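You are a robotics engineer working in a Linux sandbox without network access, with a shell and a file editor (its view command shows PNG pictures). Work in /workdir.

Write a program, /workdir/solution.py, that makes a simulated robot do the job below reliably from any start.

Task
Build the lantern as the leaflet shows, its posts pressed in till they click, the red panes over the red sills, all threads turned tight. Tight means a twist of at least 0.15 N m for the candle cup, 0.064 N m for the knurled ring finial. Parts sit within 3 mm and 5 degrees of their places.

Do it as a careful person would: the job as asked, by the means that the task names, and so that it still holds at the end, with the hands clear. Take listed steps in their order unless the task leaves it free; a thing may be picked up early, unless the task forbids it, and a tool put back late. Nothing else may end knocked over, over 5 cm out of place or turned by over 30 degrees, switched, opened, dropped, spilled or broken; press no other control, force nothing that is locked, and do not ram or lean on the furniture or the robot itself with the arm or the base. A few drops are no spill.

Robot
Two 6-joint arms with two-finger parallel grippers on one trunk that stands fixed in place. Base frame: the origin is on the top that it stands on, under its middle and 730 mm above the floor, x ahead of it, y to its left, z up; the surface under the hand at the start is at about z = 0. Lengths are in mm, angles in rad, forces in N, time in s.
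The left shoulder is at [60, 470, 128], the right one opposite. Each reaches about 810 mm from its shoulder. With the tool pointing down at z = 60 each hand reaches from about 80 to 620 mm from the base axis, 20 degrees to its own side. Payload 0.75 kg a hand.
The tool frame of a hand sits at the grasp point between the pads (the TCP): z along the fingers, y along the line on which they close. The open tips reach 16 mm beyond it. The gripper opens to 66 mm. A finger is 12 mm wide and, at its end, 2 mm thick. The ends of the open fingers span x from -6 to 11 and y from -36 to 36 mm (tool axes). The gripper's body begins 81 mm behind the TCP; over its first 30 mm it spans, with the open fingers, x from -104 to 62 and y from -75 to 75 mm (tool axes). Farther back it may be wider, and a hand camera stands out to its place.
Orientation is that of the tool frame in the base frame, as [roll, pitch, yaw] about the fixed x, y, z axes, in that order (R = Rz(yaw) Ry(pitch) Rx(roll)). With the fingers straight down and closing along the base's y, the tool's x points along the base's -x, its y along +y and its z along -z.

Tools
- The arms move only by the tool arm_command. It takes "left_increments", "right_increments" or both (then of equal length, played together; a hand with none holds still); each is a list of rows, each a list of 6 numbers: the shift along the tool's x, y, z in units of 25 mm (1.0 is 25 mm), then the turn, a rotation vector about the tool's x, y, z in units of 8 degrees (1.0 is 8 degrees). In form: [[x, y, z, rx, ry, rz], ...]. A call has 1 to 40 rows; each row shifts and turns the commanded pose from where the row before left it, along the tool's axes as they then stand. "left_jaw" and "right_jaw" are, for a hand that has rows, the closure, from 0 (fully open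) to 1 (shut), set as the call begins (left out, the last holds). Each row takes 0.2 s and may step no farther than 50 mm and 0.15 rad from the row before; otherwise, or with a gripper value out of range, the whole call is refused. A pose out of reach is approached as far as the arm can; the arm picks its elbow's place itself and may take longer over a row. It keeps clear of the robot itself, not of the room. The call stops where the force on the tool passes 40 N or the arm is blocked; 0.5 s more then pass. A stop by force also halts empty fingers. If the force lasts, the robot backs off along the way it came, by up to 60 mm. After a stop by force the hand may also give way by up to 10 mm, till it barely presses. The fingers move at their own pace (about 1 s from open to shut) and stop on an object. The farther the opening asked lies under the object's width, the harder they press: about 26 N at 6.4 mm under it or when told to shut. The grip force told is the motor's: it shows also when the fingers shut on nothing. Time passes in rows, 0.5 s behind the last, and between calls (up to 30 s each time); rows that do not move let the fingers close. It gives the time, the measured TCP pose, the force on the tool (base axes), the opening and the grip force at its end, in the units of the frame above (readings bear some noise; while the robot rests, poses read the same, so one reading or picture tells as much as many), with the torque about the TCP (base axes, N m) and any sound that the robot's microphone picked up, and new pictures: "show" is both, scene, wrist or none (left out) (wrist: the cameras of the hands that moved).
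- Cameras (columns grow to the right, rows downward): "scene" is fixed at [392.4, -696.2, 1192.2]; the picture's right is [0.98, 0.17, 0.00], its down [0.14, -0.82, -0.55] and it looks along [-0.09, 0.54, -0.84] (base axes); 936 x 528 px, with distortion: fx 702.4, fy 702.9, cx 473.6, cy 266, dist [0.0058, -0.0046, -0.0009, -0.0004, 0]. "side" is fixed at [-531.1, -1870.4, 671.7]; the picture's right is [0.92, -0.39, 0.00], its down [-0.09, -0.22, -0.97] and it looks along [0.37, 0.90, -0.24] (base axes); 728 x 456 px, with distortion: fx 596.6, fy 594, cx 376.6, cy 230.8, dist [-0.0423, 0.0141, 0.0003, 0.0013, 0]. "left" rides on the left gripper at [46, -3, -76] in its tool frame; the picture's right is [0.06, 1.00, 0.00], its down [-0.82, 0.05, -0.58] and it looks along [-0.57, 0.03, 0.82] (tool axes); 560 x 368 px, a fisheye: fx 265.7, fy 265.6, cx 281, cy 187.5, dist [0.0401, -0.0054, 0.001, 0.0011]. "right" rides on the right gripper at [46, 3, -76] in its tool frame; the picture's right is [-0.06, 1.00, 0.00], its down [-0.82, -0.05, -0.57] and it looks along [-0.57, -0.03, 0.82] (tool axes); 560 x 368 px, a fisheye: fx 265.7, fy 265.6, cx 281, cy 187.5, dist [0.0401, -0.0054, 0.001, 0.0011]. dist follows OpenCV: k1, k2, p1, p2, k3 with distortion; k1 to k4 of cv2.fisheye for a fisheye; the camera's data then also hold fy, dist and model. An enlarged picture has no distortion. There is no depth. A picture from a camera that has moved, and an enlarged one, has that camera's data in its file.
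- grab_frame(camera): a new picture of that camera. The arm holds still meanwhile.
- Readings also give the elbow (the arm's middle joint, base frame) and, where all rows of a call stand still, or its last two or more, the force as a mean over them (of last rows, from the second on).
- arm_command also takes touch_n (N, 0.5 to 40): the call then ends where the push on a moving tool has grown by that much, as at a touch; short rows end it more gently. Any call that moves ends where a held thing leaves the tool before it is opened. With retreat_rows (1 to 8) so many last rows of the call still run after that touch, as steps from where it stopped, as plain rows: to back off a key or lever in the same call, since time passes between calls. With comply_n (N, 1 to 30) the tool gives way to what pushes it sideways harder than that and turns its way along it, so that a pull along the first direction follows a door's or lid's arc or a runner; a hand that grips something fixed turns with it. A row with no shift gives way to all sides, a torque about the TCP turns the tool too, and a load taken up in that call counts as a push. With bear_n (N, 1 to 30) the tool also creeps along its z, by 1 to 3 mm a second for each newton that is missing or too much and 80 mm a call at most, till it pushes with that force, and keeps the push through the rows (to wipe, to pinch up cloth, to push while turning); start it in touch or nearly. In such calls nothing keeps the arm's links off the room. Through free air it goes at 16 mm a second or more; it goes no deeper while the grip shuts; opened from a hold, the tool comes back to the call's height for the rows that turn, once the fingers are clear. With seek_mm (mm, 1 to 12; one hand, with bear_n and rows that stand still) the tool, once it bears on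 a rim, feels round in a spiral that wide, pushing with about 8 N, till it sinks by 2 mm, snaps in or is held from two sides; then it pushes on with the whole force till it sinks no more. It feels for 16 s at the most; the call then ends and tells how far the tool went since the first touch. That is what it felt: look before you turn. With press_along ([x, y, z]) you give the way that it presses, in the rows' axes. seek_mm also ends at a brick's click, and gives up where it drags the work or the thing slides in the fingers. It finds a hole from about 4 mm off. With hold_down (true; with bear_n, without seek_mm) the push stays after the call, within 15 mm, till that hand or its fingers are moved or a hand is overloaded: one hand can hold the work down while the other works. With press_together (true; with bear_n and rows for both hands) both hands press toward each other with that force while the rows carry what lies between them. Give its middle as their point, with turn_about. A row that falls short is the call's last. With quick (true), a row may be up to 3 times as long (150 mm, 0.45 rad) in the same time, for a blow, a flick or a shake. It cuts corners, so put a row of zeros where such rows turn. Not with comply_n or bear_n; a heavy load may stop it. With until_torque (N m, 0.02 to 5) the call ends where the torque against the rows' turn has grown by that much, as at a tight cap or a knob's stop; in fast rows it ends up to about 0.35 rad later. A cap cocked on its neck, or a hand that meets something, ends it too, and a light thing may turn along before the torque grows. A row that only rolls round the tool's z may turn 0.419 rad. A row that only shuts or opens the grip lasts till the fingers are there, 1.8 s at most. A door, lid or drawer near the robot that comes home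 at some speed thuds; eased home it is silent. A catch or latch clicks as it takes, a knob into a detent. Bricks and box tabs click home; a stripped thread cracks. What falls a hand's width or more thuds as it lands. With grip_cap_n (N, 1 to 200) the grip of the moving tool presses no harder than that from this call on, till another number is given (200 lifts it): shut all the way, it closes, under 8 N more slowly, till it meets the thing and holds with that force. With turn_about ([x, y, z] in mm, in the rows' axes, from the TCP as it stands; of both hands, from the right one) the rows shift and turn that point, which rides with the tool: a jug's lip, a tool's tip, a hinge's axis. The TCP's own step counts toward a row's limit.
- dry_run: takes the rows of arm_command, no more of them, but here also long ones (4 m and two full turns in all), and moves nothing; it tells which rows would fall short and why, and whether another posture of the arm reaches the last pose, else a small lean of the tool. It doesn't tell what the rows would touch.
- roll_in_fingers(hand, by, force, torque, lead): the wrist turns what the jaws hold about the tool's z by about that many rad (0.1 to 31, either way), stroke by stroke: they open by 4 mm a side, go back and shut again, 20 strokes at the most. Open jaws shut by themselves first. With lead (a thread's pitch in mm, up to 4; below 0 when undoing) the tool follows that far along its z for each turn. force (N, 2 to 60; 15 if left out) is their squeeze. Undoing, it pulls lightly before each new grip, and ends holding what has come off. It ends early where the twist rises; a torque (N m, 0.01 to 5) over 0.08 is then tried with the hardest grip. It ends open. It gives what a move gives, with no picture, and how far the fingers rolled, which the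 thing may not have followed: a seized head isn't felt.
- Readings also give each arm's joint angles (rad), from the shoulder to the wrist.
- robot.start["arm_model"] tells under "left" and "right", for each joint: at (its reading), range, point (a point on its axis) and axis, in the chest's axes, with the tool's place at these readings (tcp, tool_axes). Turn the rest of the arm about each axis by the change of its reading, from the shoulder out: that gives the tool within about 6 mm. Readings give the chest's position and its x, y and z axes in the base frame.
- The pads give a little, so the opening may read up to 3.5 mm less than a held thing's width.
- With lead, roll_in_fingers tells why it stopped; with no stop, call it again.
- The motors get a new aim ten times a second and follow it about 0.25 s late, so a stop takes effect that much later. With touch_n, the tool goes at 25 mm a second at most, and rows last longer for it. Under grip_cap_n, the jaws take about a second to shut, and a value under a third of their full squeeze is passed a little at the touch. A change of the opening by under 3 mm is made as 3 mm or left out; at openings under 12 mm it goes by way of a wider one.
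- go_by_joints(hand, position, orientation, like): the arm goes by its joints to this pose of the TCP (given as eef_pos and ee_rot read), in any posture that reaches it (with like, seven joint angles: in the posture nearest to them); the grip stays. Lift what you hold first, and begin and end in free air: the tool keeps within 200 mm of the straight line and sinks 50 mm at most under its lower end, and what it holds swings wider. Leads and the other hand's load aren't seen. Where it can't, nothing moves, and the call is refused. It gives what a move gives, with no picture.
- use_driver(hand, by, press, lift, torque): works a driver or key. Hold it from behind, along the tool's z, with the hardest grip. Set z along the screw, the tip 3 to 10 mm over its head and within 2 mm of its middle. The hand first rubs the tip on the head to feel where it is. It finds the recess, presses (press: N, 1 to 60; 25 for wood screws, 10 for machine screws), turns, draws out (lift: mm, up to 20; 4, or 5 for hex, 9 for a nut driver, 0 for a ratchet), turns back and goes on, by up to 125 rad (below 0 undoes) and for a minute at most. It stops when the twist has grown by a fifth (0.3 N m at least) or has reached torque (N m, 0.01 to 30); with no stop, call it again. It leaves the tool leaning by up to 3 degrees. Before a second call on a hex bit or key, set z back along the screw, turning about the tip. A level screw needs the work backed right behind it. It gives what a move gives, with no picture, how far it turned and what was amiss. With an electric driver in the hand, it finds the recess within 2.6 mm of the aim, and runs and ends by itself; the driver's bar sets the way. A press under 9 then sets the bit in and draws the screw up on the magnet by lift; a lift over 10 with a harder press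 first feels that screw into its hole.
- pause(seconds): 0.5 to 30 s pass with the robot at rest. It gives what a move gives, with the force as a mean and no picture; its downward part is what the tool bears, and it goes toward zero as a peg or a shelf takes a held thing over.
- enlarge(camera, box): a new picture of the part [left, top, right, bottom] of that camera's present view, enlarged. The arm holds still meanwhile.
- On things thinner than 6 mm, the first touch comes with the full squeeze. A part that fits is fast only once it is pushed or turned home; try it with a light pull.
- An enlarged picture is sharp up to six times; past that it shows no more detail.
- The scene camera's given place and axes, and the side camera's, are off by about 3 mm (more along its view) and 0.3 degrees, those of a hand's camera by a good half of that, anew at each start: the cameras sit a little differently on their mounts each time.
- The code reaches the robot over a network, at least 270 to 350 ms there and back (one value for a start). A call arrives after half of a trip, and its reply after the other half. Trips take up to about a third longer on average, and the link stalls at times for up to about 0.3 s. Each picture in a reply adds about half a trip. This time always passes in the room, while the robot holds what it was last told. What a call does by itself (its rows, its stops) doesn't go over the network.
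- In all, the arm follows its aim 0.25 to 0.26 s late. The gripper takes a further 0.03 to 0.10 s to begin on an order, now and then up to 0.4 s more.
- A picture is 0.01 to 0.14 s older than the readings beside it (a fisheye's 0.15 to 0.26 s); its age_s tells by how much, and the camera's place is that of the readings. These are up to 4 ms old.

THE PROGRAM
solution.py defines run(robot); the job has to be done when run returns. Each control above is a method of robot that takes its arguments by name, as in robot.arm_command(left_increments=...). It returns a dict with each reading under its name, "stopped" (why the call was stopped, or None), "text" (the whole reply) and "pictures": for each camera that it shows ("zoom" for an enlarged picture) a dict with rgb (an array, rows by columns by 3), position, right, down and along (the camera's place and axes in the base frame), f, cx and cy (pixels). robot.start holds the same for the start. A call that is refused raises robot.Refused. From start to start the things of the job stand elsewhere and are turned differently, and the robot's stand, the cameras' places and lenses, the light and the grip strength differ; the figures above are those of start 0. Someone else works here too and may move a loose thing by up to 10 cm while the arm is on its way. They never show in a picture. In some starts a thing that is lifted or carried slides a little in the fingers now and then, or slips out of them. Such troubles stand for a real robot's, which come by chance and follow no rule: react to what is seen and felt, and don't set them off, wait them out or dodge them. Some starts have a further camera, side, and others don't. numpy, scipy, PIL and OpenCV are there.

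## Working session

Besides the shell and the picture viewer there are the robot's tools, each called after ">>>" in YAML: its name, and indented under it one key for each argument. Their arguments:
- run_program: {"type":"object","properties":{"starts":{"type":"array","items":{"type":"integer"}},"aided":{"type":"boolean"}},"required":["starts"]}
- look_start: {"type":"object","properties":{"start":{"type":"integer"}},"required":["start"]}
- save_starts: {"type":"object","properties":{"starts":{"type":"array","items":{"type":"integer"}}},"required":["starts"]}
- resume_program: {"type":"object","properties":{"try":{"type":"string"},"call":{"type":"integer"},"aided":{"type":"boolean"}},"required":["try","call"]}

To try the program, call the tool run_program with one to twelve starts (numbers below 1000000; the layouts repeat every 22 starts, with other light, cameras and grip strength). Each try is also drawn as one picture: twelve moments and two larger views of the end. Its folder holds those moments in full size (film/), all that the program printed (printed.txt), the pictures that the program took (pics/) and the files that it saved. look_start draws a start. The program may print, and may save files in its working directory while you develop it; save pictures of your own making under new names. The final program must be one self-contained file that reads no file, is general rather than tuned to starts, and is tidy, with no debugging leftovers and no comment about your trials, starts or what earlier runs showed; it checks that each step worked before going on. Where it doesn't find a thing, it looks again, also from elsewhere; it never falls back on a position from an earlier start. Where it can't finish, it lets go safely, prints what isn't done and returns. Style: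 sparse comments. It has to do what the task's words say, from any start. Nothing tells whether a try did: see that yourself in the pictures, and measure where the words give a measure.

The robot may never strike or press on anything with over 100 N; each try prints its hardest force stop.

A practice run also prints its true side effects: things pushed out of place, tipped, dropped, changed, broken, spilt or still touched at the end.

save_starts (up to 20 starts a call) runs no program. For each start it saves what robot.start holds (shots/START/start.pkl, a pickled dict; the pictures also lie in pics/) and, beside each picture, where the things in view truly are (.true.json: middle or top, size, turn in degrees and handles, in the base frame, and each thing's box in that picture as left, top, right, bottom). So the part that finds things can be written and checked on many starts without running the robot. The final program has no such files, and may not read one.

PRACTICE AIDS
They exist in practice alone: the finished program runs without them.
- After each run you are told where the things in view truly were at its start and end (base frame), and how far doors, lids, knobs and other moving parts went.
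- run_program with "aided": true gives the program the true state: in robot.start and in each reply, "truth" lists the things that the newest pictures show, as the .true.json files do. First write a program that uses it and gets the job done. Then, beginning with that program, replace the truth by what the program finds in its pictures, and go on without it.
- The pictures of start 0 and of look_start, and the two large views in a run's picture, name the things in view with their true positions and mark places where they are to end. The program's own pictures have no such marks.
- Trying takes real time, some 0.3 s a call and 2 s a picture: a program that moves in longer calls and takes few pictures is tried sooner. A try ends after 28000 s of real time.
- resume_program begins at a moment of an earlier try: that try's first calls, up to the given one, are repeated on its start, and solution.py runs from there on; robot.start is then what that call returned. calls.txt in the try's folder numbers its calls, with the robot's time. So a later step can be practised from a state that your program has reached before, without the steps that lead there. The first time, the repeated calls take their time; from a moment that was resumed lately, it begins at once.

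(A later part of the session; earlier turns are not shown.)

```bash
cd /workdir && cat src/c_fit.py src/d_parts.py
```

```text
# ---------------------------------------------------------------- edge models

def polygon(r, n, z=0.0, turn=0.0, at=(0, 0, 0)):
    return polar(r, turn + around(n), z) + at


def rectangle(x, y, z=0.0):
    return np.array([[x, y, z], [-x, y, z], [-x, -y, z], [x, -y, z]], float)


class Shape:
    """Edges that show in pictures, round walls that show as outlines, and convex solids that hide things."""

    def __init__(self, pass_mark=1.0):
        self.lines, self.walls, self.tubes, self.solids, self.pass_mark = [], [], [], [], pass_mark

    def line(self, a, b, weight=1.0):
        self.lines.append(np.r_[a, b, weight])

    def loop(self, points, weight=1.0):
        for a, b in zip(points, np.roll(points, -1, 0)):
            self.line(a, b, weight)

    def circle(self, r, z, weight=1.0, at=(0, 0, 0)):
        self.loop(polygon(r * 1.002, 40, z, at=at), weight)

    def solid(self, points):
        self.solids.append(ConvexHull(points))

    def prism(self, low, high, top=1.0, sides=1.0, foot=0.0):
        self.solid(np.vstack([low, high]))
        for points, weight in ((high, top), (low, foot)):
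            if weight:
                self.loop(points, weight)
        for a, b in zip(low, high) if sides else ():
            self.line(a, b, sides)

    def wall(self, profile, weight=1.0, solid=True, at=(0, 0, 0)):
        """A smooth round wall through the points (r, z), about an axis along z."""
        r, z = np.array(profile, float).T
        slope = np.gradient(r, z)
        for i in range(len(r) - 1 if weight else 0):
            self.walls.append([r[i], z[i], slope[i], r[i + 1], z[i + 1], slope[i + 1], weight, at[0], at[1]])
        if solid:
            self.solid(np.vstack([polygon(a, 14, b, at=at) for a, b in profile]))

    def tube(self, points, r, weight=1.0):
        self.tubes += [np.r_[a, b, weight, r] for a, b in zip(points[:-1], points[1:])]

    def done(self, spacing=8):
        self.lines, self.walls = np.reshape(self.lines, (-1, 7)), np.reshape(self.walls, (-1, 9))
        self.tubes = np.reshape(self.tubes, (-1, 8))
        planes = [h.equations[np.unique(h.equations.round(3) + 0.0, axis=0, return_index=True)[1]] for h in self.solids]
        self.planes = np.vstack(planes).astype(np.float32)
        self.starts = np.cumsum([0] + [len(p) for p in planes[:-1]])
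        self.corners = np.vstack([h.points[h.vertices] for h in self.solids])
        self.low, self.high = self.corners.min(0), self.corners.max(0)
        self.middle, self.size = (self.low + self.high) / 2, norm(self.high - self.low)
        P = np.vstack([np.linspace(a, np.linspace(b, c, int(2 * norm(c - b) / spacing) + 2),
                                   int(2 * max(norm(b - a), norm(c - a)) / spacing) + 2).reshape(-1, 3)
                       for h in self.solids for a, b, c in h.points[h.simplices]])
        P = P[np.argsort(-norm(P - self.middle))]
        self.points = P[np.unique(np.round(P / spacing), axis=0, return_index=True)[1]]
        return self

    def distance(self, P, cap):
        """How far each point lies outside, as far as that is less than cap."""
        d = np.maximum(self.low - P, P - self.high).max(1)
        near = d < cap
        heights = P[near].astype(np.float32) @ self.planes[:, :3].T + self.planes[:, 3]
        d[near] = np.maximum(np.maximum.reduceat(heights, self.starts, 1).min(1), d[near])
        return d

    def segments(self, eye):
        r0, z0, s0, r1, z1, s1, weight, x, y = self.walls.T
        ex, ey, at = eye[0] - x, eye[1] - y, np.c_[x, y, 0 * x]
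        c0, c1 = ((r + s * (eye[2] - z)) / np.maximum(np.hypot(ex, ey), 1e-6) for r, z, s in ((r0, z0, s0), (r1, z1, s1)))
        weight = weight * (np.maximum(np.abs(c0), np.abs(c1)) < 0.98)
        A, B = self.tubes[:, :3], self.tubes[:, 3:6]
        aside = unit(np.cross(B - A, eye - (A + B) / 2)) * self.tubes[:, 7:]
        out = [self.lines]
        for side in (-1, 1):
            a0, a1 = (np.arctan2(ey, ex) + side * np.arccos(np.clip(c, -1, 1)) for c in (c0, c1))
            out.append(np.c_[polar(r0, a0, z0) + at, polar(r1, a1, z1) + at, weight])
            out.append(np.c_[A + side * aside, B + side * aside, self.tubes[:, 6]])
        return np.vstack(out)

    def hides(self, eye, P, margin=-0.25):
        ray = np.where(np.abs(P - eye) < 1e-9, 1e-9, P - eye)
        a, b = (self.low - 3 - eye) / ray, (self.high + 3 - eye) / ray
        hidden = np.maximum(np.minimum(a, b).max(1), 0) < np.minimum(np.maximum(a, b).min(1), 1)
        if hidden.any():
            near, far = (X.astype(np.float32) @ self.planes[:, :3].T + (self.planes[:, 3] - np.float32(margin))
                         for X in (P[hidden], eye))
            t = near / np.where(near == far, np.float32(1e-6), near - far)
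            enter = np.maximum.reduceat(np.where(near > 0, np.where(far > 0, 2, t), 0), self.starts, 1)
            hidden[hidden] = (enter < np.minimum.reduceat(np.where(far > 0, t, 1), self.starts, 1)).any(1)
        return hidden


def outline(view, shape, T, others=(), step=5.0, bare=False):
    """Visible edge points of a shape at pose T: points, directions (both in base axes) and weights."""
    eye = view.T[:3, 3]
    S = shape.segments(apply(inv(T), eye))
    S = S[S[:, 6] > 0]
    A, B = apply(T, S[:, :3]), apply(T, S[:, 3:6])
    a, b = view.project(A), view.project(B)
    ends = np.r_[0, np.cumsum(np.minimum(np.linalg.norm(b - a, axis=1), 1500))]
    at = np.arange(0.5 * step, ends[-1], step)
    index = np.searchsorted(ends, at) - 1
    t = (at - ends[index]) / np.maximum(np.diff(ends)[index], 1e-9)
    D = (B - A)[index]
    P, weight = A[index] + D * t[:, None], S[index, 6]
    keep = apply(inv(view.T), P)[:, 2] > 10
    blockers = [(shape, T, -0.25)] + [(s, U, -0.25) for s, U in others if s is not shape or U is not T]
    if not bare:
        keep &= view.inside(view.project(P), 4)
        blockers += [(s, view.T @ U, margin) for s, U, margin in view.blockers]
    for s, U, margin in blockers:
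        if keep.any():
            R, p = U[:3, :3], U[:3, 3]
            keep[keep] = ~s.hides((eye - p) @ R, (P[keep] - p) @ R, margin)
    return P[keep], unit(D[keep]), weight[keep]


@lru_cache(3)
def smooth(view):
    return cv2.GaussianBlur(view.rgb.astype(np.float32), (0, 0), 0.7)


@lru_cache(8)
def edge_maps(view, spread):
    """How clearly, in per cent, an edge of each of 8 directions passes within some pixels of each pixel."""
    image = cv2.GaussianBlur(np.log(smooth(view) + 40), (0, 0), 0.7)
    gx, gy = (cv2.Sobel(image, cv2.CV_32F, i, 1 - i, scale=1 / 8) for i in (1, 0))
    xx, yy, xy = (cv2.GaussianBlur(np.einsum('ijk,ijk->ij', a, b), (0, 0), 0.8) for a, b in ((gx, gx), (gy, gy), (gx, gy)))
    size, angle = np.sqrt(np.hypot(xx - yy, 2 * xy)), np.arctan2(2 * xy, xx - yy)
    clear = 100 * size ** 2 / (size ** 2 + (0.03 + 2 * np.median(size)) ** 2)
    disc = cv2.getStructuringElement(cv2.MORPH_ELLIPSE, (2 * int(spread * 0.6) + 1,) * 2)
    maps = np.empty((8,) + size.shape, np.int8)
    for k in range(8):
        aligned = clear * np.maximum(np.cos(angle - k * np.pi / 4), 0) ** 2
        maps[k] = np.rint(cv2.GaussianBlur(cv2.dilate(aligned, disc), (0, 0), 0.5 * spread))
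    return maps - np.rint(0.7 * maps.mean(0)).astype(np.int8)


def normals(view, P, D):
    uv = view.project(P)
    along = unit(view.project(P + 0.2 * D) - uv)
    return uv, along, along[..., ::-1] * [-1, 1]


def match(view, P, D, weight, motions, spread):
    """Scores many rigid motions of a set of edge points."""
    maps = edge_maps(view, spread)
    normal = normals(view, P, D)[2]
    bins = np.round(np.arctan2(normal[:, 1], normal[:, 0]) * 8 / np.pi).astype(int) % 8
    M = (inv(view.T) @ motions).astype(np.float32)
    uv = view.pixels(np.einsum('hij,nj->hni', M[:, :3, :3], P.astype(np.float32), optimize=True) + M[:, None, :3, 3])
    u, v = np.moveaxis(np.clip(np.rint(uv), 0, view.size - 1).astype(int), -1, 0)
    return (maps[bins, v, u] * view.inside(uv, 2)) @ weight / 100


def edge_candidates(view, uv, along, normal, reach):
    """Offsets and clearness of the strongest edges across each model edge."""
    d = np.arange(-reach - 2, reach + 3)
    across = uv[:, None] + normal[:, None] * d[:, None]
    profile = sum(cv2.remap(smooth(view), (across + s * along[:, None]).astype(np.float32), None,
                            cv2.INTER_CUBIC, borderMode=cv2.BORDER_REPLICATE) for s in range(-2, 3)) / 5
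    g = np.linalg.norm(profile[:, 2:] - profile[:, :-2], axis=2) * 0.7 / (profile.mean((1, 2))[:, None] + 40)
    a, b, c = g[:, :-2], g[:, 1:-1], g[:, 2:]
    offset = d[2:-2] + np.clip(0.5 * (a - c) / np.minimum(a - 2 * b + c, -1e-9), -0.5, 0.5)
    floor = 0.02 + 2 * np.percentile(g, 30)
    clear = b * b / (b * b + floor ** 2) * (b >= a) * (b > c) * (0.4 + 0.6 * b / (b.max(1, keepdims=True) + 1e-9))
    best = np.argsort(-clear, 1)[:, :2 + reach // 3]
    return np.take_along_axis(offset, best, 1), np.take_along_axis(clear, best, 1)


def motion(frame, x):
    """Rigid motions from shifts and turns along a frame's axes."""
    return frame @ pose(rot(x[..., 3:]), x[..., :3]) @ inv(frame)


def covariance(sigma):
    return np.diag(np.square(sigma)) if np.ndim(sigma) == 1 else sigma


def carry(cov, A, B):
    """The covariance of a motion, given along the axes of frame A, along those of frame B."""
    T = inv(B) @ A
    R = T[:3, :3]
    J = np.block([[R, np.cross(T[:3, 3], R.T).T], [0 * R, R]])
    return J @ covariance(cov) @ J.T


class Fit:
    """Moves a rigid group of things, [(shape, pose)], till its edges lie on those of a picture.

    sigma says how far it may be off along and about the axes of frame: six spreads, or their covariance.
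    score is the share of its edges that were met, proof the same for the direction in which fewest were."""

    def __init__(self, view, things, frame, sigma, others=(), search=True, effort=3):
        self.view, self.things, self.frame, self.others = view, things, frame, list(others)
        self.prior, self.random = np.linalg.inv(covariance(sigma)), np.random.default_rng(0)
        self.x, self.info = np.zeros(6), np.zeros((6, 6))
        self.score = self.proof = self.count = 0
        if search:
            self.search()
        for reach, width, rounds in ((14, 2.4, effort), (7, 1.4, effort // 2), (3, 0.8, 0))[not effort:]:
            self.refine(reach, width, rounds)
        self.M = motion(frame, self.x)
        self.T = self.M @ things[0][1]
        self.centre, self.cov = apply(self.T, things[0][0].middle), np.linalg.inv(self.info + self.prior)
        self.merit = (self.score + 2 * self.proof) / 3
        self.sound = self.count > 15 and self.score + max(self.proof, 0.3) > things[0][0].pass_mark

    def samples(self, step, most):
        """Edge points, their directions and weights, and the pixels across each edge for each unit of motion."""
        view, R = self.view, self.frame[:3, :3]
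        things = [(s, motion(self.frame, self.x) @ T) for s, T in self.things]
        P, D, w = map(np.concatenate, zip(*[outline(view, s, T, things + self.others, step) for s, T in things]))
        pick = self.random.permutation(len(P))[:most]
        P, D, w = P[pick], D[pick], w[pick]
        uv, _, normal = normals(view, P, D)
        g = np.stack([((view.project(P + 0.1 * e) - uv) * normal).sum(1) / 0.1 for e in np.eye(3)], 1)
        return P, D, w, np.c_[g @ R, np.cross(P - self.frame[:3, 3] - R @ self.x[:3], g) @ R]

    def scatter(self, X, cov, count):
        steps = self.random.normal(size=(count, 6)) @ np.linalg.cholesky(cov).T
        return np.vstack([X, X[self.random.integers(len(X), size=count)] + steps])

    def search(self):
        """Tries many motions at random, from coarse to fine."""
        P, D, w, J = self.samples(6, 260)
        if len(P) < 3:
            return
        H, X, cov = J.T @ J / len(J), self.x[None], 1.7 * np.linalg.inv(self.prior)
        spread = np.sqrt(np.trace(H @ cov))
        for tolerance in [t for t in (16, 10, 6, 4) if t < 0.6 * spread] + [2.5, 2.5]:
            X = self.scatter(X, cov, 1500)
            score = match(self.view, P, D, w, motion(self.frame, X), tolerance) / w.sum()
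            X = X[np.argsort(0.004 * (X @ self.prior * X).sum(1) - score)[:25]]
            cov = np.linalg.inv(H / (0.3 * tolerance) ** 2 + 4 * self.prior)
        self.x = X[0]

    def refine(self, reach, width, rounds):
        """Draws the edges to the nearest in the picture; close parallel ones mislead, hence rounds of many starts."""
        P, D, w, J = self.samples(5, 400 if rounds else 3000)
        if len(P) < 3:
            return
        uv, along, normal = normals(self.view, P, D)
        offset, clear = (np.float32(v).T[:, None] for v in edge_candidates(self.view, uv, along, normal, reach))
        squares, w, J = (J[:, :, None] * J[:, None]).reshape(len(J), -1), np.float32(w), np.float32(J)

        def nearness(X, s):
            misses = offset - np.float32(X - self.x) @ J.T
            return clear * np.exp(np.maximum(np.float32(-0.5 / s ** 2) * misses ** 2, -30))

        X = np.array([self.x, 0 * self.x] if rounds else [self.x])
        for turn in range(max(rounds, 1)):
            cov = np.linalg.inv(squares.mean(0).reshape(6, 6) * ((4 + 2 * turn) / reach) ** 2 + self.prior)
            X = self.scatter(X, cov, 60 * bool(rounds))
            for s in np.geomspace(width, 0.5 * width, 6):
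                near = nearness(X, s)
                found = near.sum(0) + 1e-12
                k = w * found / (found + 0.12) / (12 * s * s)
                info = (k @ squares).reshape(-1, 6, 6)
                pull = (k * (near * offset).sum(0) / found) @ J - self.prior @ self.x
                X = self.x + np.linalg.solve(info + self.prior, pull[..., None])[..., 0]
            met = np.minimum(1.5 * nearness(X, 1.0).max(0), 1)
            order = np.unique(np.round((X @ self.prior * X).sum(1) - met @ w / 3, 1), return_index=True)[1]
            X, met, self.info = X[order[:6]], met[order[0]], info[order[0]]
        self.x, self.score, self.count = X[0], met @ w / w.sum(), len(w)
        sectors = w[:, None] * np.cos(heading(normal)[:, None] - around(6) / 2) ** 8
        self.proof = (met @ sectors / (sectors.sum(0) + 2)).min()


# ---------------------------------------------------------------- the kit's parts (mm)

BOARD_TOP = 10.0
POST_CIRCLE, SOCKET_FLOOR, SOCKET_TOP, SILL_TOP, STUD_TOP = 68.0, 8.0, 21.0, 24.0, 16.4
SILL_CIRCLE = POST_CIRCLE * np.cos(30 * DEG)
POST_FOOT, POST_LENGTH, POST_SHOULDER = 10.0, 125.0, 116.0
PANE_HALF, PANE_HEIGHT = 29.0, 100.0
DOME_PLATE, DOME_NECK, DOME_STUD = 7.0, 85.0, 93.0
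CUP_FOOT, RING_SEAT, DOME_SEAT = 8.8, 126.4, 128.2
POST_HOLES = [(x, y) for y in (165, 225, 285) for x in (-50, -115)]
PANE_SLOTS = [(x, y) for y in (-200, -290) for x in (60, -15, -90)]
POST_RACK, PANE_RACK = (-82.5, 225, 57.5, 85, 12), (-15, -245, 95, 85, 20)


def board_shape():
    s = Shape(0.95)
    s.prism(rectangle(165, 410, -BOARD_TOP), rectangle(165, 410), 0.5, 0, 0.2)
    s.loop(rectangle(161, 406))
    for x, y, dx, dy, h in (POST_RACK, PANE_RACK):
        s.prism(rectangle(dx, dy) + [x, y, 0], rectangle(dx, dy, h) + [x, y, 0], 1, 0.5, 0.3)
    return s.done(500)


def base_shape():
    s = Shape()
    s.prism(polygon(89.5, 6), polygon(89.5, 6, 4), 1, 0, 0.4)
    s.prism(polygon(83.2, 6, 4), polygon(83.2, 6, SOCKET_FLOOR), 0.4, 0, 0)
    for k in range(6):
        at = polar(POST_CIRCLE, k * 60 * DEG)
        corners = [polygon(r, 6, z, 30 * DEG, at) for r in (13.36, 8.24) for z in (SOCKET_FLOOR, SOCKET_TOP)]
        s.loop(corners[1])
        s.loop(corners[3], 1.5)
        for j in range(6):
            s.solid(np.vstack([c[[j - 1, j]] for c in corners]))
            s.line(corners[0][j], corners[1][j], 0.4)
        T = pose(rz((k * 60 + 30) * DEG)) @ shift(EX * SILL_CIRCLE)
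        s.prism(apply(T, rectangle(4.85, 22.4, SOCKET_FLOOR)), apply(T, rectangle(4.85, 22.4, SILL_TOP)), 1, 0, 0)
    s.wall([(3, SOCKET_FLOOR), (3, STUD_TOP - 1)])
    s.circle(2, STUD_TOP)
    return s.done(500)


def post_shape():
    s = Shape()
    s.prism(polygon(7.9, 6, 0, 30 * DEG), polygon(7.9, 6, 12, 30 * DEG), 0, 0.5, 0.5)
    s.wall([(10.5, 12), (10.5, 13.5)], 0)
    s.circle(10.5, 13.5, 1.5)
    s.wall([(4.6, 13.5), (4.6, 110)], 0)
    s.wall([(3, POST_SHOULDER), (3, 121)])
    s.wall([(3, 121), (0.8, POST_LENGTH)])
    for k in range(6):
        T = pose(rz((k * 60 + 30) * DEG))

        def pair(x, y, z):
            return [apply(T @ pose(rz(-side * 30 * DEG)), [x, side * y, z]) for side in (-1, 1)]
        low, high, top = pair(9.18, 1.56, 13.5), pair(9.18, 1.56, 109.6), pair(9.2, 2.95, POST_SHOULDER)
        ridge, tip = apply(T, [[9.67, 0, 13.5], [9.67, 0, POST_SHOULDER]]), apply(T, [5.9, 0, POST_SHOULDER])
        s.solid(np.vstack([low, high, top, ridge, tip, pair(4.6, 1.56, 13.5), pair(4.6, 1.56, 109.6)]))
        s.line(*ridge, 0.5)
        for a, b, c in zip(low, high, top):
            s.line(a, b)
            s.line(b, c)
        s.loop([ridge[1], top[0], tip, top[1]], 1.5)
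    return s.done()


def pane_shape():
    s = Shape(0.87)
    s.prism(rectangle(1, PANE_HALF), rectangle(1, PANE_HALF, PANE_HEIGHT), 1, 1, 1)
    return s.done()


def ring_shape():
    s = Shape()
    for k in range(6):
        at = polar(POST_CIRCLE, k * 60 * DEG)
        s.wall([(9.8, 0), (9.8, 9)], 0.5, at=at)
        s.circle(3.75, 9, 2, at)
        T = pose(rz((k * 60 + 30) * DEG))
        s.solid(apply(T, [[x, y * x * 0.577, z] for x in (53.25, 64.6) for y in (-1, 1) for z in (0, 9)]))
        for z, weight in ((9, 1), (0, 0.4)):
            arc = polar(9.8, (k * 60 + np.linspace(-85, 85, 14)) * DEG, z) + at
            for a, b in zip(arc[:-1], arc[1:]):
                s.line(a, b, weight)
            for x in (53.25, 64.6):
                s.line(apply(T, [x, -25, z]), apply(T, [x, 25, z]), weight)
    return s.done()


def dome_shape():
    s = Shape()
    s.prism(polygon(74, 6, DOME_PLATE), polygon(74, 6, 9.6), 1, 0, 0.7)
    s.wall([(47, 9.6), (49.6, 20), (51, 29), (47.7, 38), (41.3, 48), (27.2, 58), (14.3, 65.5)], 0.6)
    s.wall([(11.9, 68), (11.9, DOME_NECK)])
    s.wall([(3, DOME_NECK), (3, DOME_STUD - 1)])
    for r, z, weight in ((47.3, 9.6, 0.4), (38.85, 50.4, 0.6), (14.3, 65.5, 0.6), (11.9, 68, 0.6),
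                         (11.9, DOME_NECK, 1.5), (2, DOME_STUD, 1.5)):
        s.circle(r, z, weight)
    return s.done()


def cup_shape():
    s = Shape()
    for r, z, weight in ((22.5, 30, 1.5), (20.1, 30, 1.5), (21.55, 12, 0.7), (11, 0, 0.4)):
        s.circle(r, z, weight)
    s.wall([(21.55, 12), (21.55, 28)], 0.7, solid=False)
    s.wall([(11, 0), (11, 12)], 0.5)
    s.wall([(21.55, 12), (21.55, 14)], 0)
    corners = [polygon(r, 12, z) for r in (21.7, 20.7) for z in (12, 30)]
    for j in range(12):
        s.solid(np.vstack([c[[j - 1, j]] for c in corners]))
    return s.done()


def candle_shape(body=1.0):
    s = Shape()
    s.wall([(18, 2), (18, 44.5)], body)
    s.wall([(16, 0), (18, 2)], 0)
    s.wall([(18, 44.5), (16.5, 45.7)], 0)
    for r, z, weight in ((17.8, 45, 1), (18, 2, 0.5), (16, 0, 0.7)):
        s.circle(r, z, weight * body)
    s.tube([EZ * 46.5, EZ * 52], 0.7, 1 - body)
    return s.done()


def finial_shape(loop_weight=1.0, pass_mark=0.83):
    s = Shape(pass_mark)
    s.wall([(12, 0), (12, 12.85)])
    s.wall([(12, 12.85), (4, 16)], 0)
    for r, z in ((12, 0), (12, 12.85), (4, 0)):
        s.circle(r, z)
    a = np.linspace(-60, 240, 25) * DEG
    loop = np.c_[11.75 * np.cos(a), 0 * a, 27.6 + 11.75 * np.sin(a)]
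    s.tube(loop, 2.4, loop_weight)
    for ends in zip(loop[:-3:3], loop[3::3]):
        s.solid(np.vstack([p + 1.6 * np.r_[np.eye(3), -np.eye(3)] for p in ends]))
    return s.done()


BOARD, BASE, POST, PANE, RING = board_shape(), base_shape(), post_shape(), pane_shape(), ring_shape()
DOME, CUP, CANDLE, FINIAL = dome_shape(), cup_shape(), candle_shape(), finial_shape()
WICK, KNURL = candle_shape(0), finial_shape(0, 0.9)
```

```bash
cd /workdir && cat src/e_arm.py src/f_kinds.py
```

```text
# ---------------------------------------------------------------- the arms

JAW, FINGER_TIP, PAD = 66.0, 16.0, np.array([2.5, 0, 11.0])
JOINT_LOW = np.array([-2.6, -0.9, 0.5, -2.3, 0.25, -2.9])
JOINT_HIGH = np.array([2.6, 1.33, 2.65, 2.3, 2.1, 2.9])
JOINT_PLAY = np.array([[0, 3], [-1, 13], [-3, 10], [0, 3], [0, 5], [0, 5]]) * 1e-3  # middle and half width
JOINT_JITTER = np.array([1.2, 2.5, 2.5, 2, 2.5, 3]) * 1e-3
JOINT_GIVE = 1 / np.array([100, 265, 260, 40, 120, 20]) * 1e-3  # rad per N mm
SUBSETS = grid(*[(0, 1)] * 6)


def finger_shape(side):
    s = Shape()
    cuts = [[(x, side * (0.075 * (FINGER_TIP - z) + y), z) for x in xs for y in (0, thick)] for z, xs, thick in (
        (FINGER_TIP, (-3.5, 8.5), 2), (-30, (-17, 18), 17), (-40, (-20, 21), 20), (-45, (-22, 26), 20),
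        (-53, (-24, 27.5), 20), (-62, (-22, 22), 20), (-82, (-18, 20), 20))]
    s.solid(np.vstack(cuts[:3]))
    s.solid(np.vstack(cuts[2:]))
    return s.done()


def blocks_shape(spacing, *blocks):
    s = Shape()
    for block in blocks:
        s.solid(grid(*block) if len(block) == 3 else block)
    return s.done(spacing)


FINGERS = finger_shape(1), finger_shape(-1)
PALM = blocks_shape(18, ((-27, 27), (-78, 78), (-110, -79)), ((27, 63), (-12, 12), (-96, -66)),
                    ((-105, -27), (-32, 32), (-136, -81)), ((-36, 30), (-36, 36), (-232, -110)))
FOREARM = blocks_shape(40, ((-30, 30), (-42, 42), (-25, 300)))
UPPER_ARM = blocks_shape(45, np.vstack([rectangle(28, 38, 60), grid((-84, 30), (-40, 40), (265, 330))]))
ARM_SHAPES = [UPPER_ARM, FOREARM, PALM, *FINGERS]


class Chain:
    """Kinematics of one arm: waist, shoulder, elbow and a wrist of three joints."""

    def __init__(self, model, chest):
        self.shoulder, elbow, wrist = apply(chest, np.array(model['point'])[[1, 3, 5]])
        self.upper, self.fore = norm(elbow - self.shoulder), norm(wrist - elbow)
        self.hand = norm(apply(chest, model['tcp']) - wrist)

    def frames(self, q):
        waist = rz(q[..., 0])
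        upper = pose(waist @ ry(q[..., 1]), self.shoulder)
        fore = upper @ pose(ry(q[..., 2]), EZ * self.upper)
        wrist = pose(rz(q[..., 3]) @ ry(q[..., 4]) @ rz(q[..., 5]), EZ * self.fore)
        return upper, fore, fore @ wrist @ shift(EZ * self.hand)

    def fk(self, q):
        return self.frames(q)[2]

    def ik(self, T):
        d = T[..., :3, 3] - self.hand * T[..., :3, 2] - self.shoulder
        a, b, c = self.upper, self.fore, norm(d)
        bend = np.arccos(np.clip((c * c - a * a - b * b) / (2 * a * b), -1, 1))
        lift = np.arccos(d[..., 2] / c) - np.arctan2(b * np.sin(bend), a + b * np.cos(bend))
        W = (rz(heading(d)) @ ry(lift + bend)).swapaxes(-1, -2) @ T[..., :3, :3]
        return np.stack([heading(d), lift, bend, heading(W[..., 2]), np.arccos(np.clip(W[..., 2, 2], -1, 1)),
                         np.arctan2(W[..., 2, 1], -W[..., 2, 0])], -1)


def within_limits(q, slack=0.0):
    return ((q > JOINT_LOW - slack) & (q < JOINT_HIGH + slack)).all(-1)


class Arm:
    """One arm. It learns where it truly is from its camera, and how far its joints trail their aims."""

    ERRORS = np.array([0.03, 0.015, 0.015, 0.05, 0.02, 0.06, 7, 7, 1.5, 2, 2, 2, 0.004, 0.004, 0.004])

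    def __init__(self, robot, name, heard):
        self.robot, self.name, start = robot, name, robot.start
        self.chain = Chain(start['arm_model'][name], pose(np.array(start['chest axes']).T, start['chest position']))
        self.foot, self.heard = shift(self.chain.shoulder * [1, 1, 0]), heard
        self.read(start)
        self.aim, self.play, self.play_doubt = self.q.copy(), JOINT_PLAY.copy(), np.eye(2) * np.full((6, 1, 1), 0.003 ** 2)
        self.lens = View(start['pictures'][name])
        self.mount = inv(self.chain.fk(self.q)) @ self.lens.T
        self.held, self.hold, self.first_hold, self.hold_doubt, self.least_opening = None, None, None, None, 0.0
        self.forget()

    def forget(self):
        self.errors, self.doubt, self.sightings, self.bias = np.zeros(15), np.diag(self.ERRORS ** 2), [], np.eye(4)

    def read(self, reply):
        self.reply = reply
        self.heard.update((reply.get('heard') or '').replace(',', ' ').split())
        T = pose(Rotation.from_euler('xyz', reply[self.name + '_ee_rot']).as_matrix(), reply[self.name + '_eef_pos'])
        self.q, self.opening = self.chain.ik(T), reply[self.name + '_grip_width']

    def frames(self, q=None):
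        q = self.q if q is None else q
        return [self.bias @ shift(self.errors[6:9]) @ T for T in self.chain.frames(q + self.errors[:6])]

    def tool(self, q=None):
        return self.frames(q)[2]

    def solve(self, T):
        return self.chain.ik(inv(self.bias @ shift(self.errors[6:9])) @ T) - self.errors[:6]

    def jacobian(self, point=PAD):
        return gap(self.tool() @ shift(point), self.tool(self.q + 1e-5 * np.eye(6)) @ shift(point)).T / 1e-5

    def parts(self, q=None, opening=None):
        upper, fore, tool = self.frames(q)
        half = EY * (self.opening if opening is None else opening) / 2
        return list(zip(ARM_SHAPES, (upper, fore, tool, tool @ shift(half), tool @ shift(-half))))

    def bulk(self, q=None):
        return self.parts(q) + ([(self.held.shape, self.tool(q) @ self.hold)] if self.held else [])

    def camera_on_tool(self):
        return pose(rot(self.errors[12:]), self.errors[9:12]) @ self.mount

    def camera_tool(self, q, errors):
        """The tool's pose as it would follow from its camera's, for a set of errors."""
        T = shift(errors[..., 6:9]) @ self.chain.fk(q + errors[..., :6])
        return T @ pose(rot(errors[..., 12:]), errors[..., 9:12])

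    def slopes(self, q):
        T = self.camera_tool(q, self.errors)
        nudged = self.camera_tool(q[..., None, :], self.errors + 1e-5 * np.eye(15))
        return T, gap(T[..., None, :, :], nudged).swapaxes(-1, -2) / 1e-5

    def spread(self):
        """How far the camera may be from where it is thought to be."""
        J = self.slopes(self.q)[1]
        return np.sqrt(np.diag(J @ self.doubt @ J.T) + np.repeat([1.2, 0.005], 3) ** 2)

    def learn(self, camera, info):
        """Takes in a measured pose of the camera."""
        cov = np.linalg.inv(info + np.diag(np.repeat([50, 0.3], 3) ** -2.0)) + np.diag(np.repeat([0.5, 0.002], 3) ** 2)
        alike = [s for s in self.sightings if np.abs(s[0] - self.q).max() < 0.08]
        self.sightings = [s for s in self.sightings if all(s is not a for a in alike[1:])]
        self.sightings.append((self.q, camera @ inv(self.mount), np.linalg.inv(cov)))
        q, seen, W = (np.array(v) for v in zip(*self.sightings))
        for _ in range(4):
            T, J = self.slopes(q)
            e = gap(T, seen)
            trust = 1 / (1 + np.einsum('ni,nij,nj->n', e, W, e) / 30)
            JW = J.swapaxes(1, 2) @ W * trust[:, None, None]
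            self.doubt = np.linalg.inv((JW @ J).sum(0) + np.diag(self.ERRORS ** -2))
            self.errors = self.errors + self.doubt @ ((JW @ e[..., None]).sum(0)[:, 0] - self.errors / self.ERRORS ** 2)
        self.bias = camera @ inv(self.camera_tool(self.q, self.errors) @ self.mount)

    def steps(self, path, pace):
        """A path of joint angles, from here on, cut into even steps of about pace millimetres."""
        path = np.vstack([self.q, path])
        fine = np.vstack([path[:1]] + [np.linspace(a, b, 9)[1:] for a, b in zip(path[:-1], path[1:])])
        T = self.chain.fk(fine)
        d = gap(T[:-1], T[1:])
        size = np.max([norm(d[:, :3]), 300 * norm(d[:, 3:]), 200 * np.abs(np.diff(fine, axis=0)).max(1)], 0)
        along = np.r_[0, np.cumsum(size + 1e-9)]
        at = np.linspace(0, along[-1], int(along[-1] / pace) + 2)
        return np.stack([np.interp(at, along, v) for v in fine.T], 1)

    def send(self, aims, jaw=None, **options):
        """Gives the arm a row of aims."""
        aims = [*aims, aims[-1], aims[-1]]
        if jaw is not None:
            options[self.name + '_jaw'] = float(np.clip(1 - jaw / JAW, 0, 1))
        while aims:
            turn = self.chain.fk(np.array([self.aim, aims[0]]))
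            d = gap(*turn)
            count = int(max(norm(d[:3]) / 45, norm(d[3:]) / 0.14)) + 1
            aims[:1] = np.linspace(self.aim, aims[0], count + 1)[1:]
            T = self.chain.fk(np.array([self.aim] + aims[:40]))
            D = inv(T[:-1]) @ T[1:]
            rows = np.c_[D[:, :3, 3] / 25, rotvec(D[:, :3, :3]) / (8 * DEG)]
            fits = (norm(rows[:, :3]) < 1.9) & (norm(rows[:, 3:]) * 8 * DEG < 0.145)
            count = len(rows) if fits.all() else int(np.argmin(fits))
            self.read(self.robot.arm_command(**{self.name + '_increments': rows[:count].tolist()}, **options))
            self.aim, aims = aims[count - 1], aims[count:]
            if self.reply['stopped']:
                self.aim = self.q.copy()
                raise Trouble('the %s arm was %s' % (self.name, self.reply['stopped']))
            if 'out of reach' in self.reply['text']:
                wish, self.aim = self.aim, np.clip(self.aim, *(self.q + self.lead(self.q, way) for way in (-1, 1)))
                if np.abs(wish - self.aim).max() > 0.08:
                    raise Trouble('the %s arm fell short' % self.name)
            if self.held and self.opening < self.least_opening:
                raise Trouble('the %s slipped' % self.held.name)

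    def lead(self, q, way):
        """How far each aim has to lie ahead of its joint to move it one way (1) or the other (-1)."""
        reach = norm((self.chain.fk(q)[..., :3, 3] - self.chain.shoulder)[..., :2])
        weight = np.multiply.outer(np.maximum(reach - 280, 0), [0, 4e-5, 0, 0, 0, 0])
        return self.play[:, 0] - weight + way * (self.play[:, 1] + weight)

    def learn_play(self, before, way):
        gone = self.q - before
        miss = self.aim - self.q - self.lead(self.q, way)
        stuck = way * gone < 0.001
        miss = np.clip(miss + 0.002 * way * stuck, -0.03, 0.03)
        drift = np.minimum(0.0004 + 0.02 * np.abs(gone).max(), 0.005)
        P = self.play_doubt + np.diag([drift, 0.25 * drift]) ** 2
        h = np.c_[np.ones(6), way] * ((np.abs(way) == 1) & (~stuck | (way * miss > 0)))[:, None]
        Ph = np.einsum('jab,jb->ja', P, h)
        gain = Ph / ((Ph * h).sum(1) + JOINT_JITTER ** 2)[:, None]
        self.play = np.maximum(self.play + gain * miss[:, None], [-1, 0.001])
        self.play_doubt = P - gain[:, :, None] * Ph[:, None, :]

    def follow(self, path, pace=26, push=None, free=True, **options):
        """Moves along a path of joint angles, each aim led by its joint's play; push is a force to end with."""
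        Q, before, ways = self.steps(path, pace), self.q, [np.zeros(6)]
        for step in np.diff(Q, axis=0):
            ways.append(np.clip(ways[-1] + step / 0.002, -1, 1))
        aims = Q + self.lead(Q, np.array(ways[1:2] + ways[1:]))
        if push is not None:
            load = JOINT_GIVE * (push @ self.jacobian()[:3])
            load += self.lead(Q[-1], np.clip(load / 0.004, -1, 1))
            aims = np.vstack([aims, np.linspace(aims[-1], Q[-1] + load, int(norm(push) / 3) + 2)[1:]])
        self.send(aims, **options)
        if free and push is None:
            self.learn_play(before, ways[-1])

    def nudge(self, change, learn=True):
        """Turns some joints a little, while the aims of the others rest within their play."""
        before, way = self.q, np.sign(change)
        taut = before + self.lead(before, 0.6 * way)
        self.send(np.linspace(taut, before + change + self.lead(before, way), int(np.abs(change).max() / 0.008) + 3))
        if learn:
            self.learn_play(before, np.where(np.abs(self.q - before) > 0.005, np.sign(self.q - before), way))

    def settle(self, T, point=PAD, above=0.0, within=(0.7, 1.8, 0.7 * DEG), tries=7):
        """Creeps up on pose T, by as few joints as will do; within: across, in height, in angle at a point of the tool.

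        With above, it stays that much higher, at a place from which the shoulder alone lowers it through T."""
        for attempt in range(tries):
            J, W = self.jacobian(point), np.diag(1 / np.repeat(within, (2, 1, 3)))
            e = gap(self.tool() @ shift(point), T @ shift(point))
            if above:
                W[:2, 2] = -J[:2, 1] / J[2, 1] / within[0]
                e = e + J[:, 1] / J[2, 1] * above
            A, e = W @ J * SUBSETS[:, None], W @ e
            changes = np.linalg.pinv(A) @ e * SUBSETS
            left = norm(np.einsum('sij,sj->si', A, changes) - e) ** 2 + 0.5 * ((A * JOINT_JITTER) ** 2).sum((1, 2))
            change = changes[left.argmin()]
            if np.abs(e).max() < 1 or not change.any():
                return
            self.nudge(change / max(np.abs(change).max() / 0.1, 1))

    def dip(self, depth):
        """Lowers the tool by the shoulder alone, so that it keeps its place across."""
        self.nudge(np.eye(6)[1] * depth / -self.jacobian(self.hold[:3, 3])[2, 1], learn=False)

    def line(self, T):
        """Joint angles along the straight way to pose T."""
        here = self.tool()
        d = gap(here, T)
        count = int(max(norm(d[:3]) / 10, norm(d[3:]) / 0.05)) + 1
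        Q = self.solve(moved(here, np.linspace(0, 1, count + 1)[1:, None] * d))
        if not within_limits(Q, 0.12).all() or np.abs(np.diff(np.vstack([self.q, Q]), axis=0)).max() > 0.6:
            raise Trouble('the %s arm cannot reach there' % self.name)
        return Q

    def slide(self, T, pace=12, **options):
        self.follow(self.line(T), pace, **options)

    def grip(self, opening, force=200):
        self.send([self.aim], jaw=opening, grip_cap_n=force)


# ---------------------------------------------------------------- how each kind of part is gripped

UNFIT = 100.0


class Kind:
    """A kind of part: the ways, (tilt, spin about its own axis), in which it may be laid down, and others in which it may lie.

    grips: (width, yaws, contacts, cost), where cost(lean, contact) rates a grip for placing; spin: how far it may roll."""

    def __init__(self, shape, turns, safe, likely, *grips, spin=0.0):
        def ways(tilts, step):
            return [rz(yaw * DEG) @ rx(tilt * DEG) @ rz(roll * DEG) for tilt, roll in tilts
                    for yaw in range(0, 360 if tilt % 180 else 360 // turns, step)]

        self.spin = covariance(spin * np.eye(6)[5])
        self.shape, self.turns, self.grips = shape, pose(rz(around(turns))), []
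        self.lies, self.rests = ways(safe, 45), ways(safe + likely, 15)
        for width, yaws, contacts, cost in grips:
            for yaw, lean in grid(yaws, range(-170, 181, 10)):
                for contact in contacts:
                    G = pose(down(yaw * DEG, lean * DEG), contact) @ shift(-PAD)
                    P, half = apply(inv(G), shape.points), EY * (width / 2 + 1)
                    room = PALM.distance(P, 9) - 6, FINGERS[0].distance(P - half, 9), FINGERS[1].distance(P + half, 9)
                    if np.min(room) > 0 and cost(lean, contact) < np.inf:
                        self.grips.append((G, width, cost(lean, contact)))


def prefer(value, best, low, high, rate):
    return rate * abs(value - best) if low <= value <= high else UNFIT


def on_axis(*heights):
    return [(0, 0, z) for z in heights]


POSTS = Kind(POST, 6, [(0, 0), (90, 0)], [(80, 0), (100, 0)],
             (18.4, [30], on_axis(102, 80, 56, 32),
              lambda lean, at: prefer(lean, 20, 0, 60, 0.1) + prefer(at[2], 102, 50, 110, 0.05)), spin=0.3)
PANES = Kind(PANE, 2, [(90, 90)], [(0, 0), (20, 0), (40, 90), (52, 90), (65, 68), (65, 90), (65, 112), (78, 90), (90, 68)],
             (2, [90], [(0, y, z) for y in (-12, 0, 12) for z in (91, 50, 15)],
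              lambda lean, at: prefer(lean, 10, -60, 60, 0.03) + prefer(at[2], 91, 80, 100, 0) + abs(at[1]) / 12),
             (58, [0], on_axis(90, 50, 25),
              lambda lean, at: 9 + prefer(lean, 20, -60, 70, 0.03) + prefer(at[2], 90, 80, 100, 0)),
             (58, [0], [(-6.5, 0, z) for z in (50, 25)], lambda lean, at: UNFIT if 70 <= lean <= 110 else np.inf))
CUPS = Kind(CUP, 24, [(0, 0), (48, 0)], [(180, 0)],
            (44.4, [0], on_axis(22), lambda lean, at: prefer(lean, 10, -40, 50, 0.05)))
CANDLES = Kind(CANDLE, 24, [(0, 0), (90, 0)], [(180, 0)],
               (36, [0], on_axis(32, 12), lambda lean, at: prefer(lean, 20, -60, 70, 0.04) + prefer(at[2], 32, 30, 40, 0)))
RINGS = Kind(RING, 6, [(0, 0)], [],
             (11.35, [0], [(0, side * SILL_CIRCLE, 6.5) for side in (1, -1)], lambda lean, at: prefer(lean, 10, -40, 50, 0.05)))
DOMES = Kind(DOME, 6, [(0, 0)], [(8, 0)],
             (23.8, [0, 20, 40], on_axis(77), lambda lean, at: prefer(lean, 25, -30, 80, 0.04)))
FINIALS = Kind(FINIAL, 2, [(0, 0), (104, 0), (97, 35), (97, -35)], [(88, 90)],
               (24.2, range(0, 180, 15), on_axis(8), lambda lean, at: prefer(lean, 45, -30, 95, 0.03)),
               (28.4, [90], [(0, y, 28) for y in (-2, 2)], lambda lean, at: UNFIT), spin=0.3)
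```

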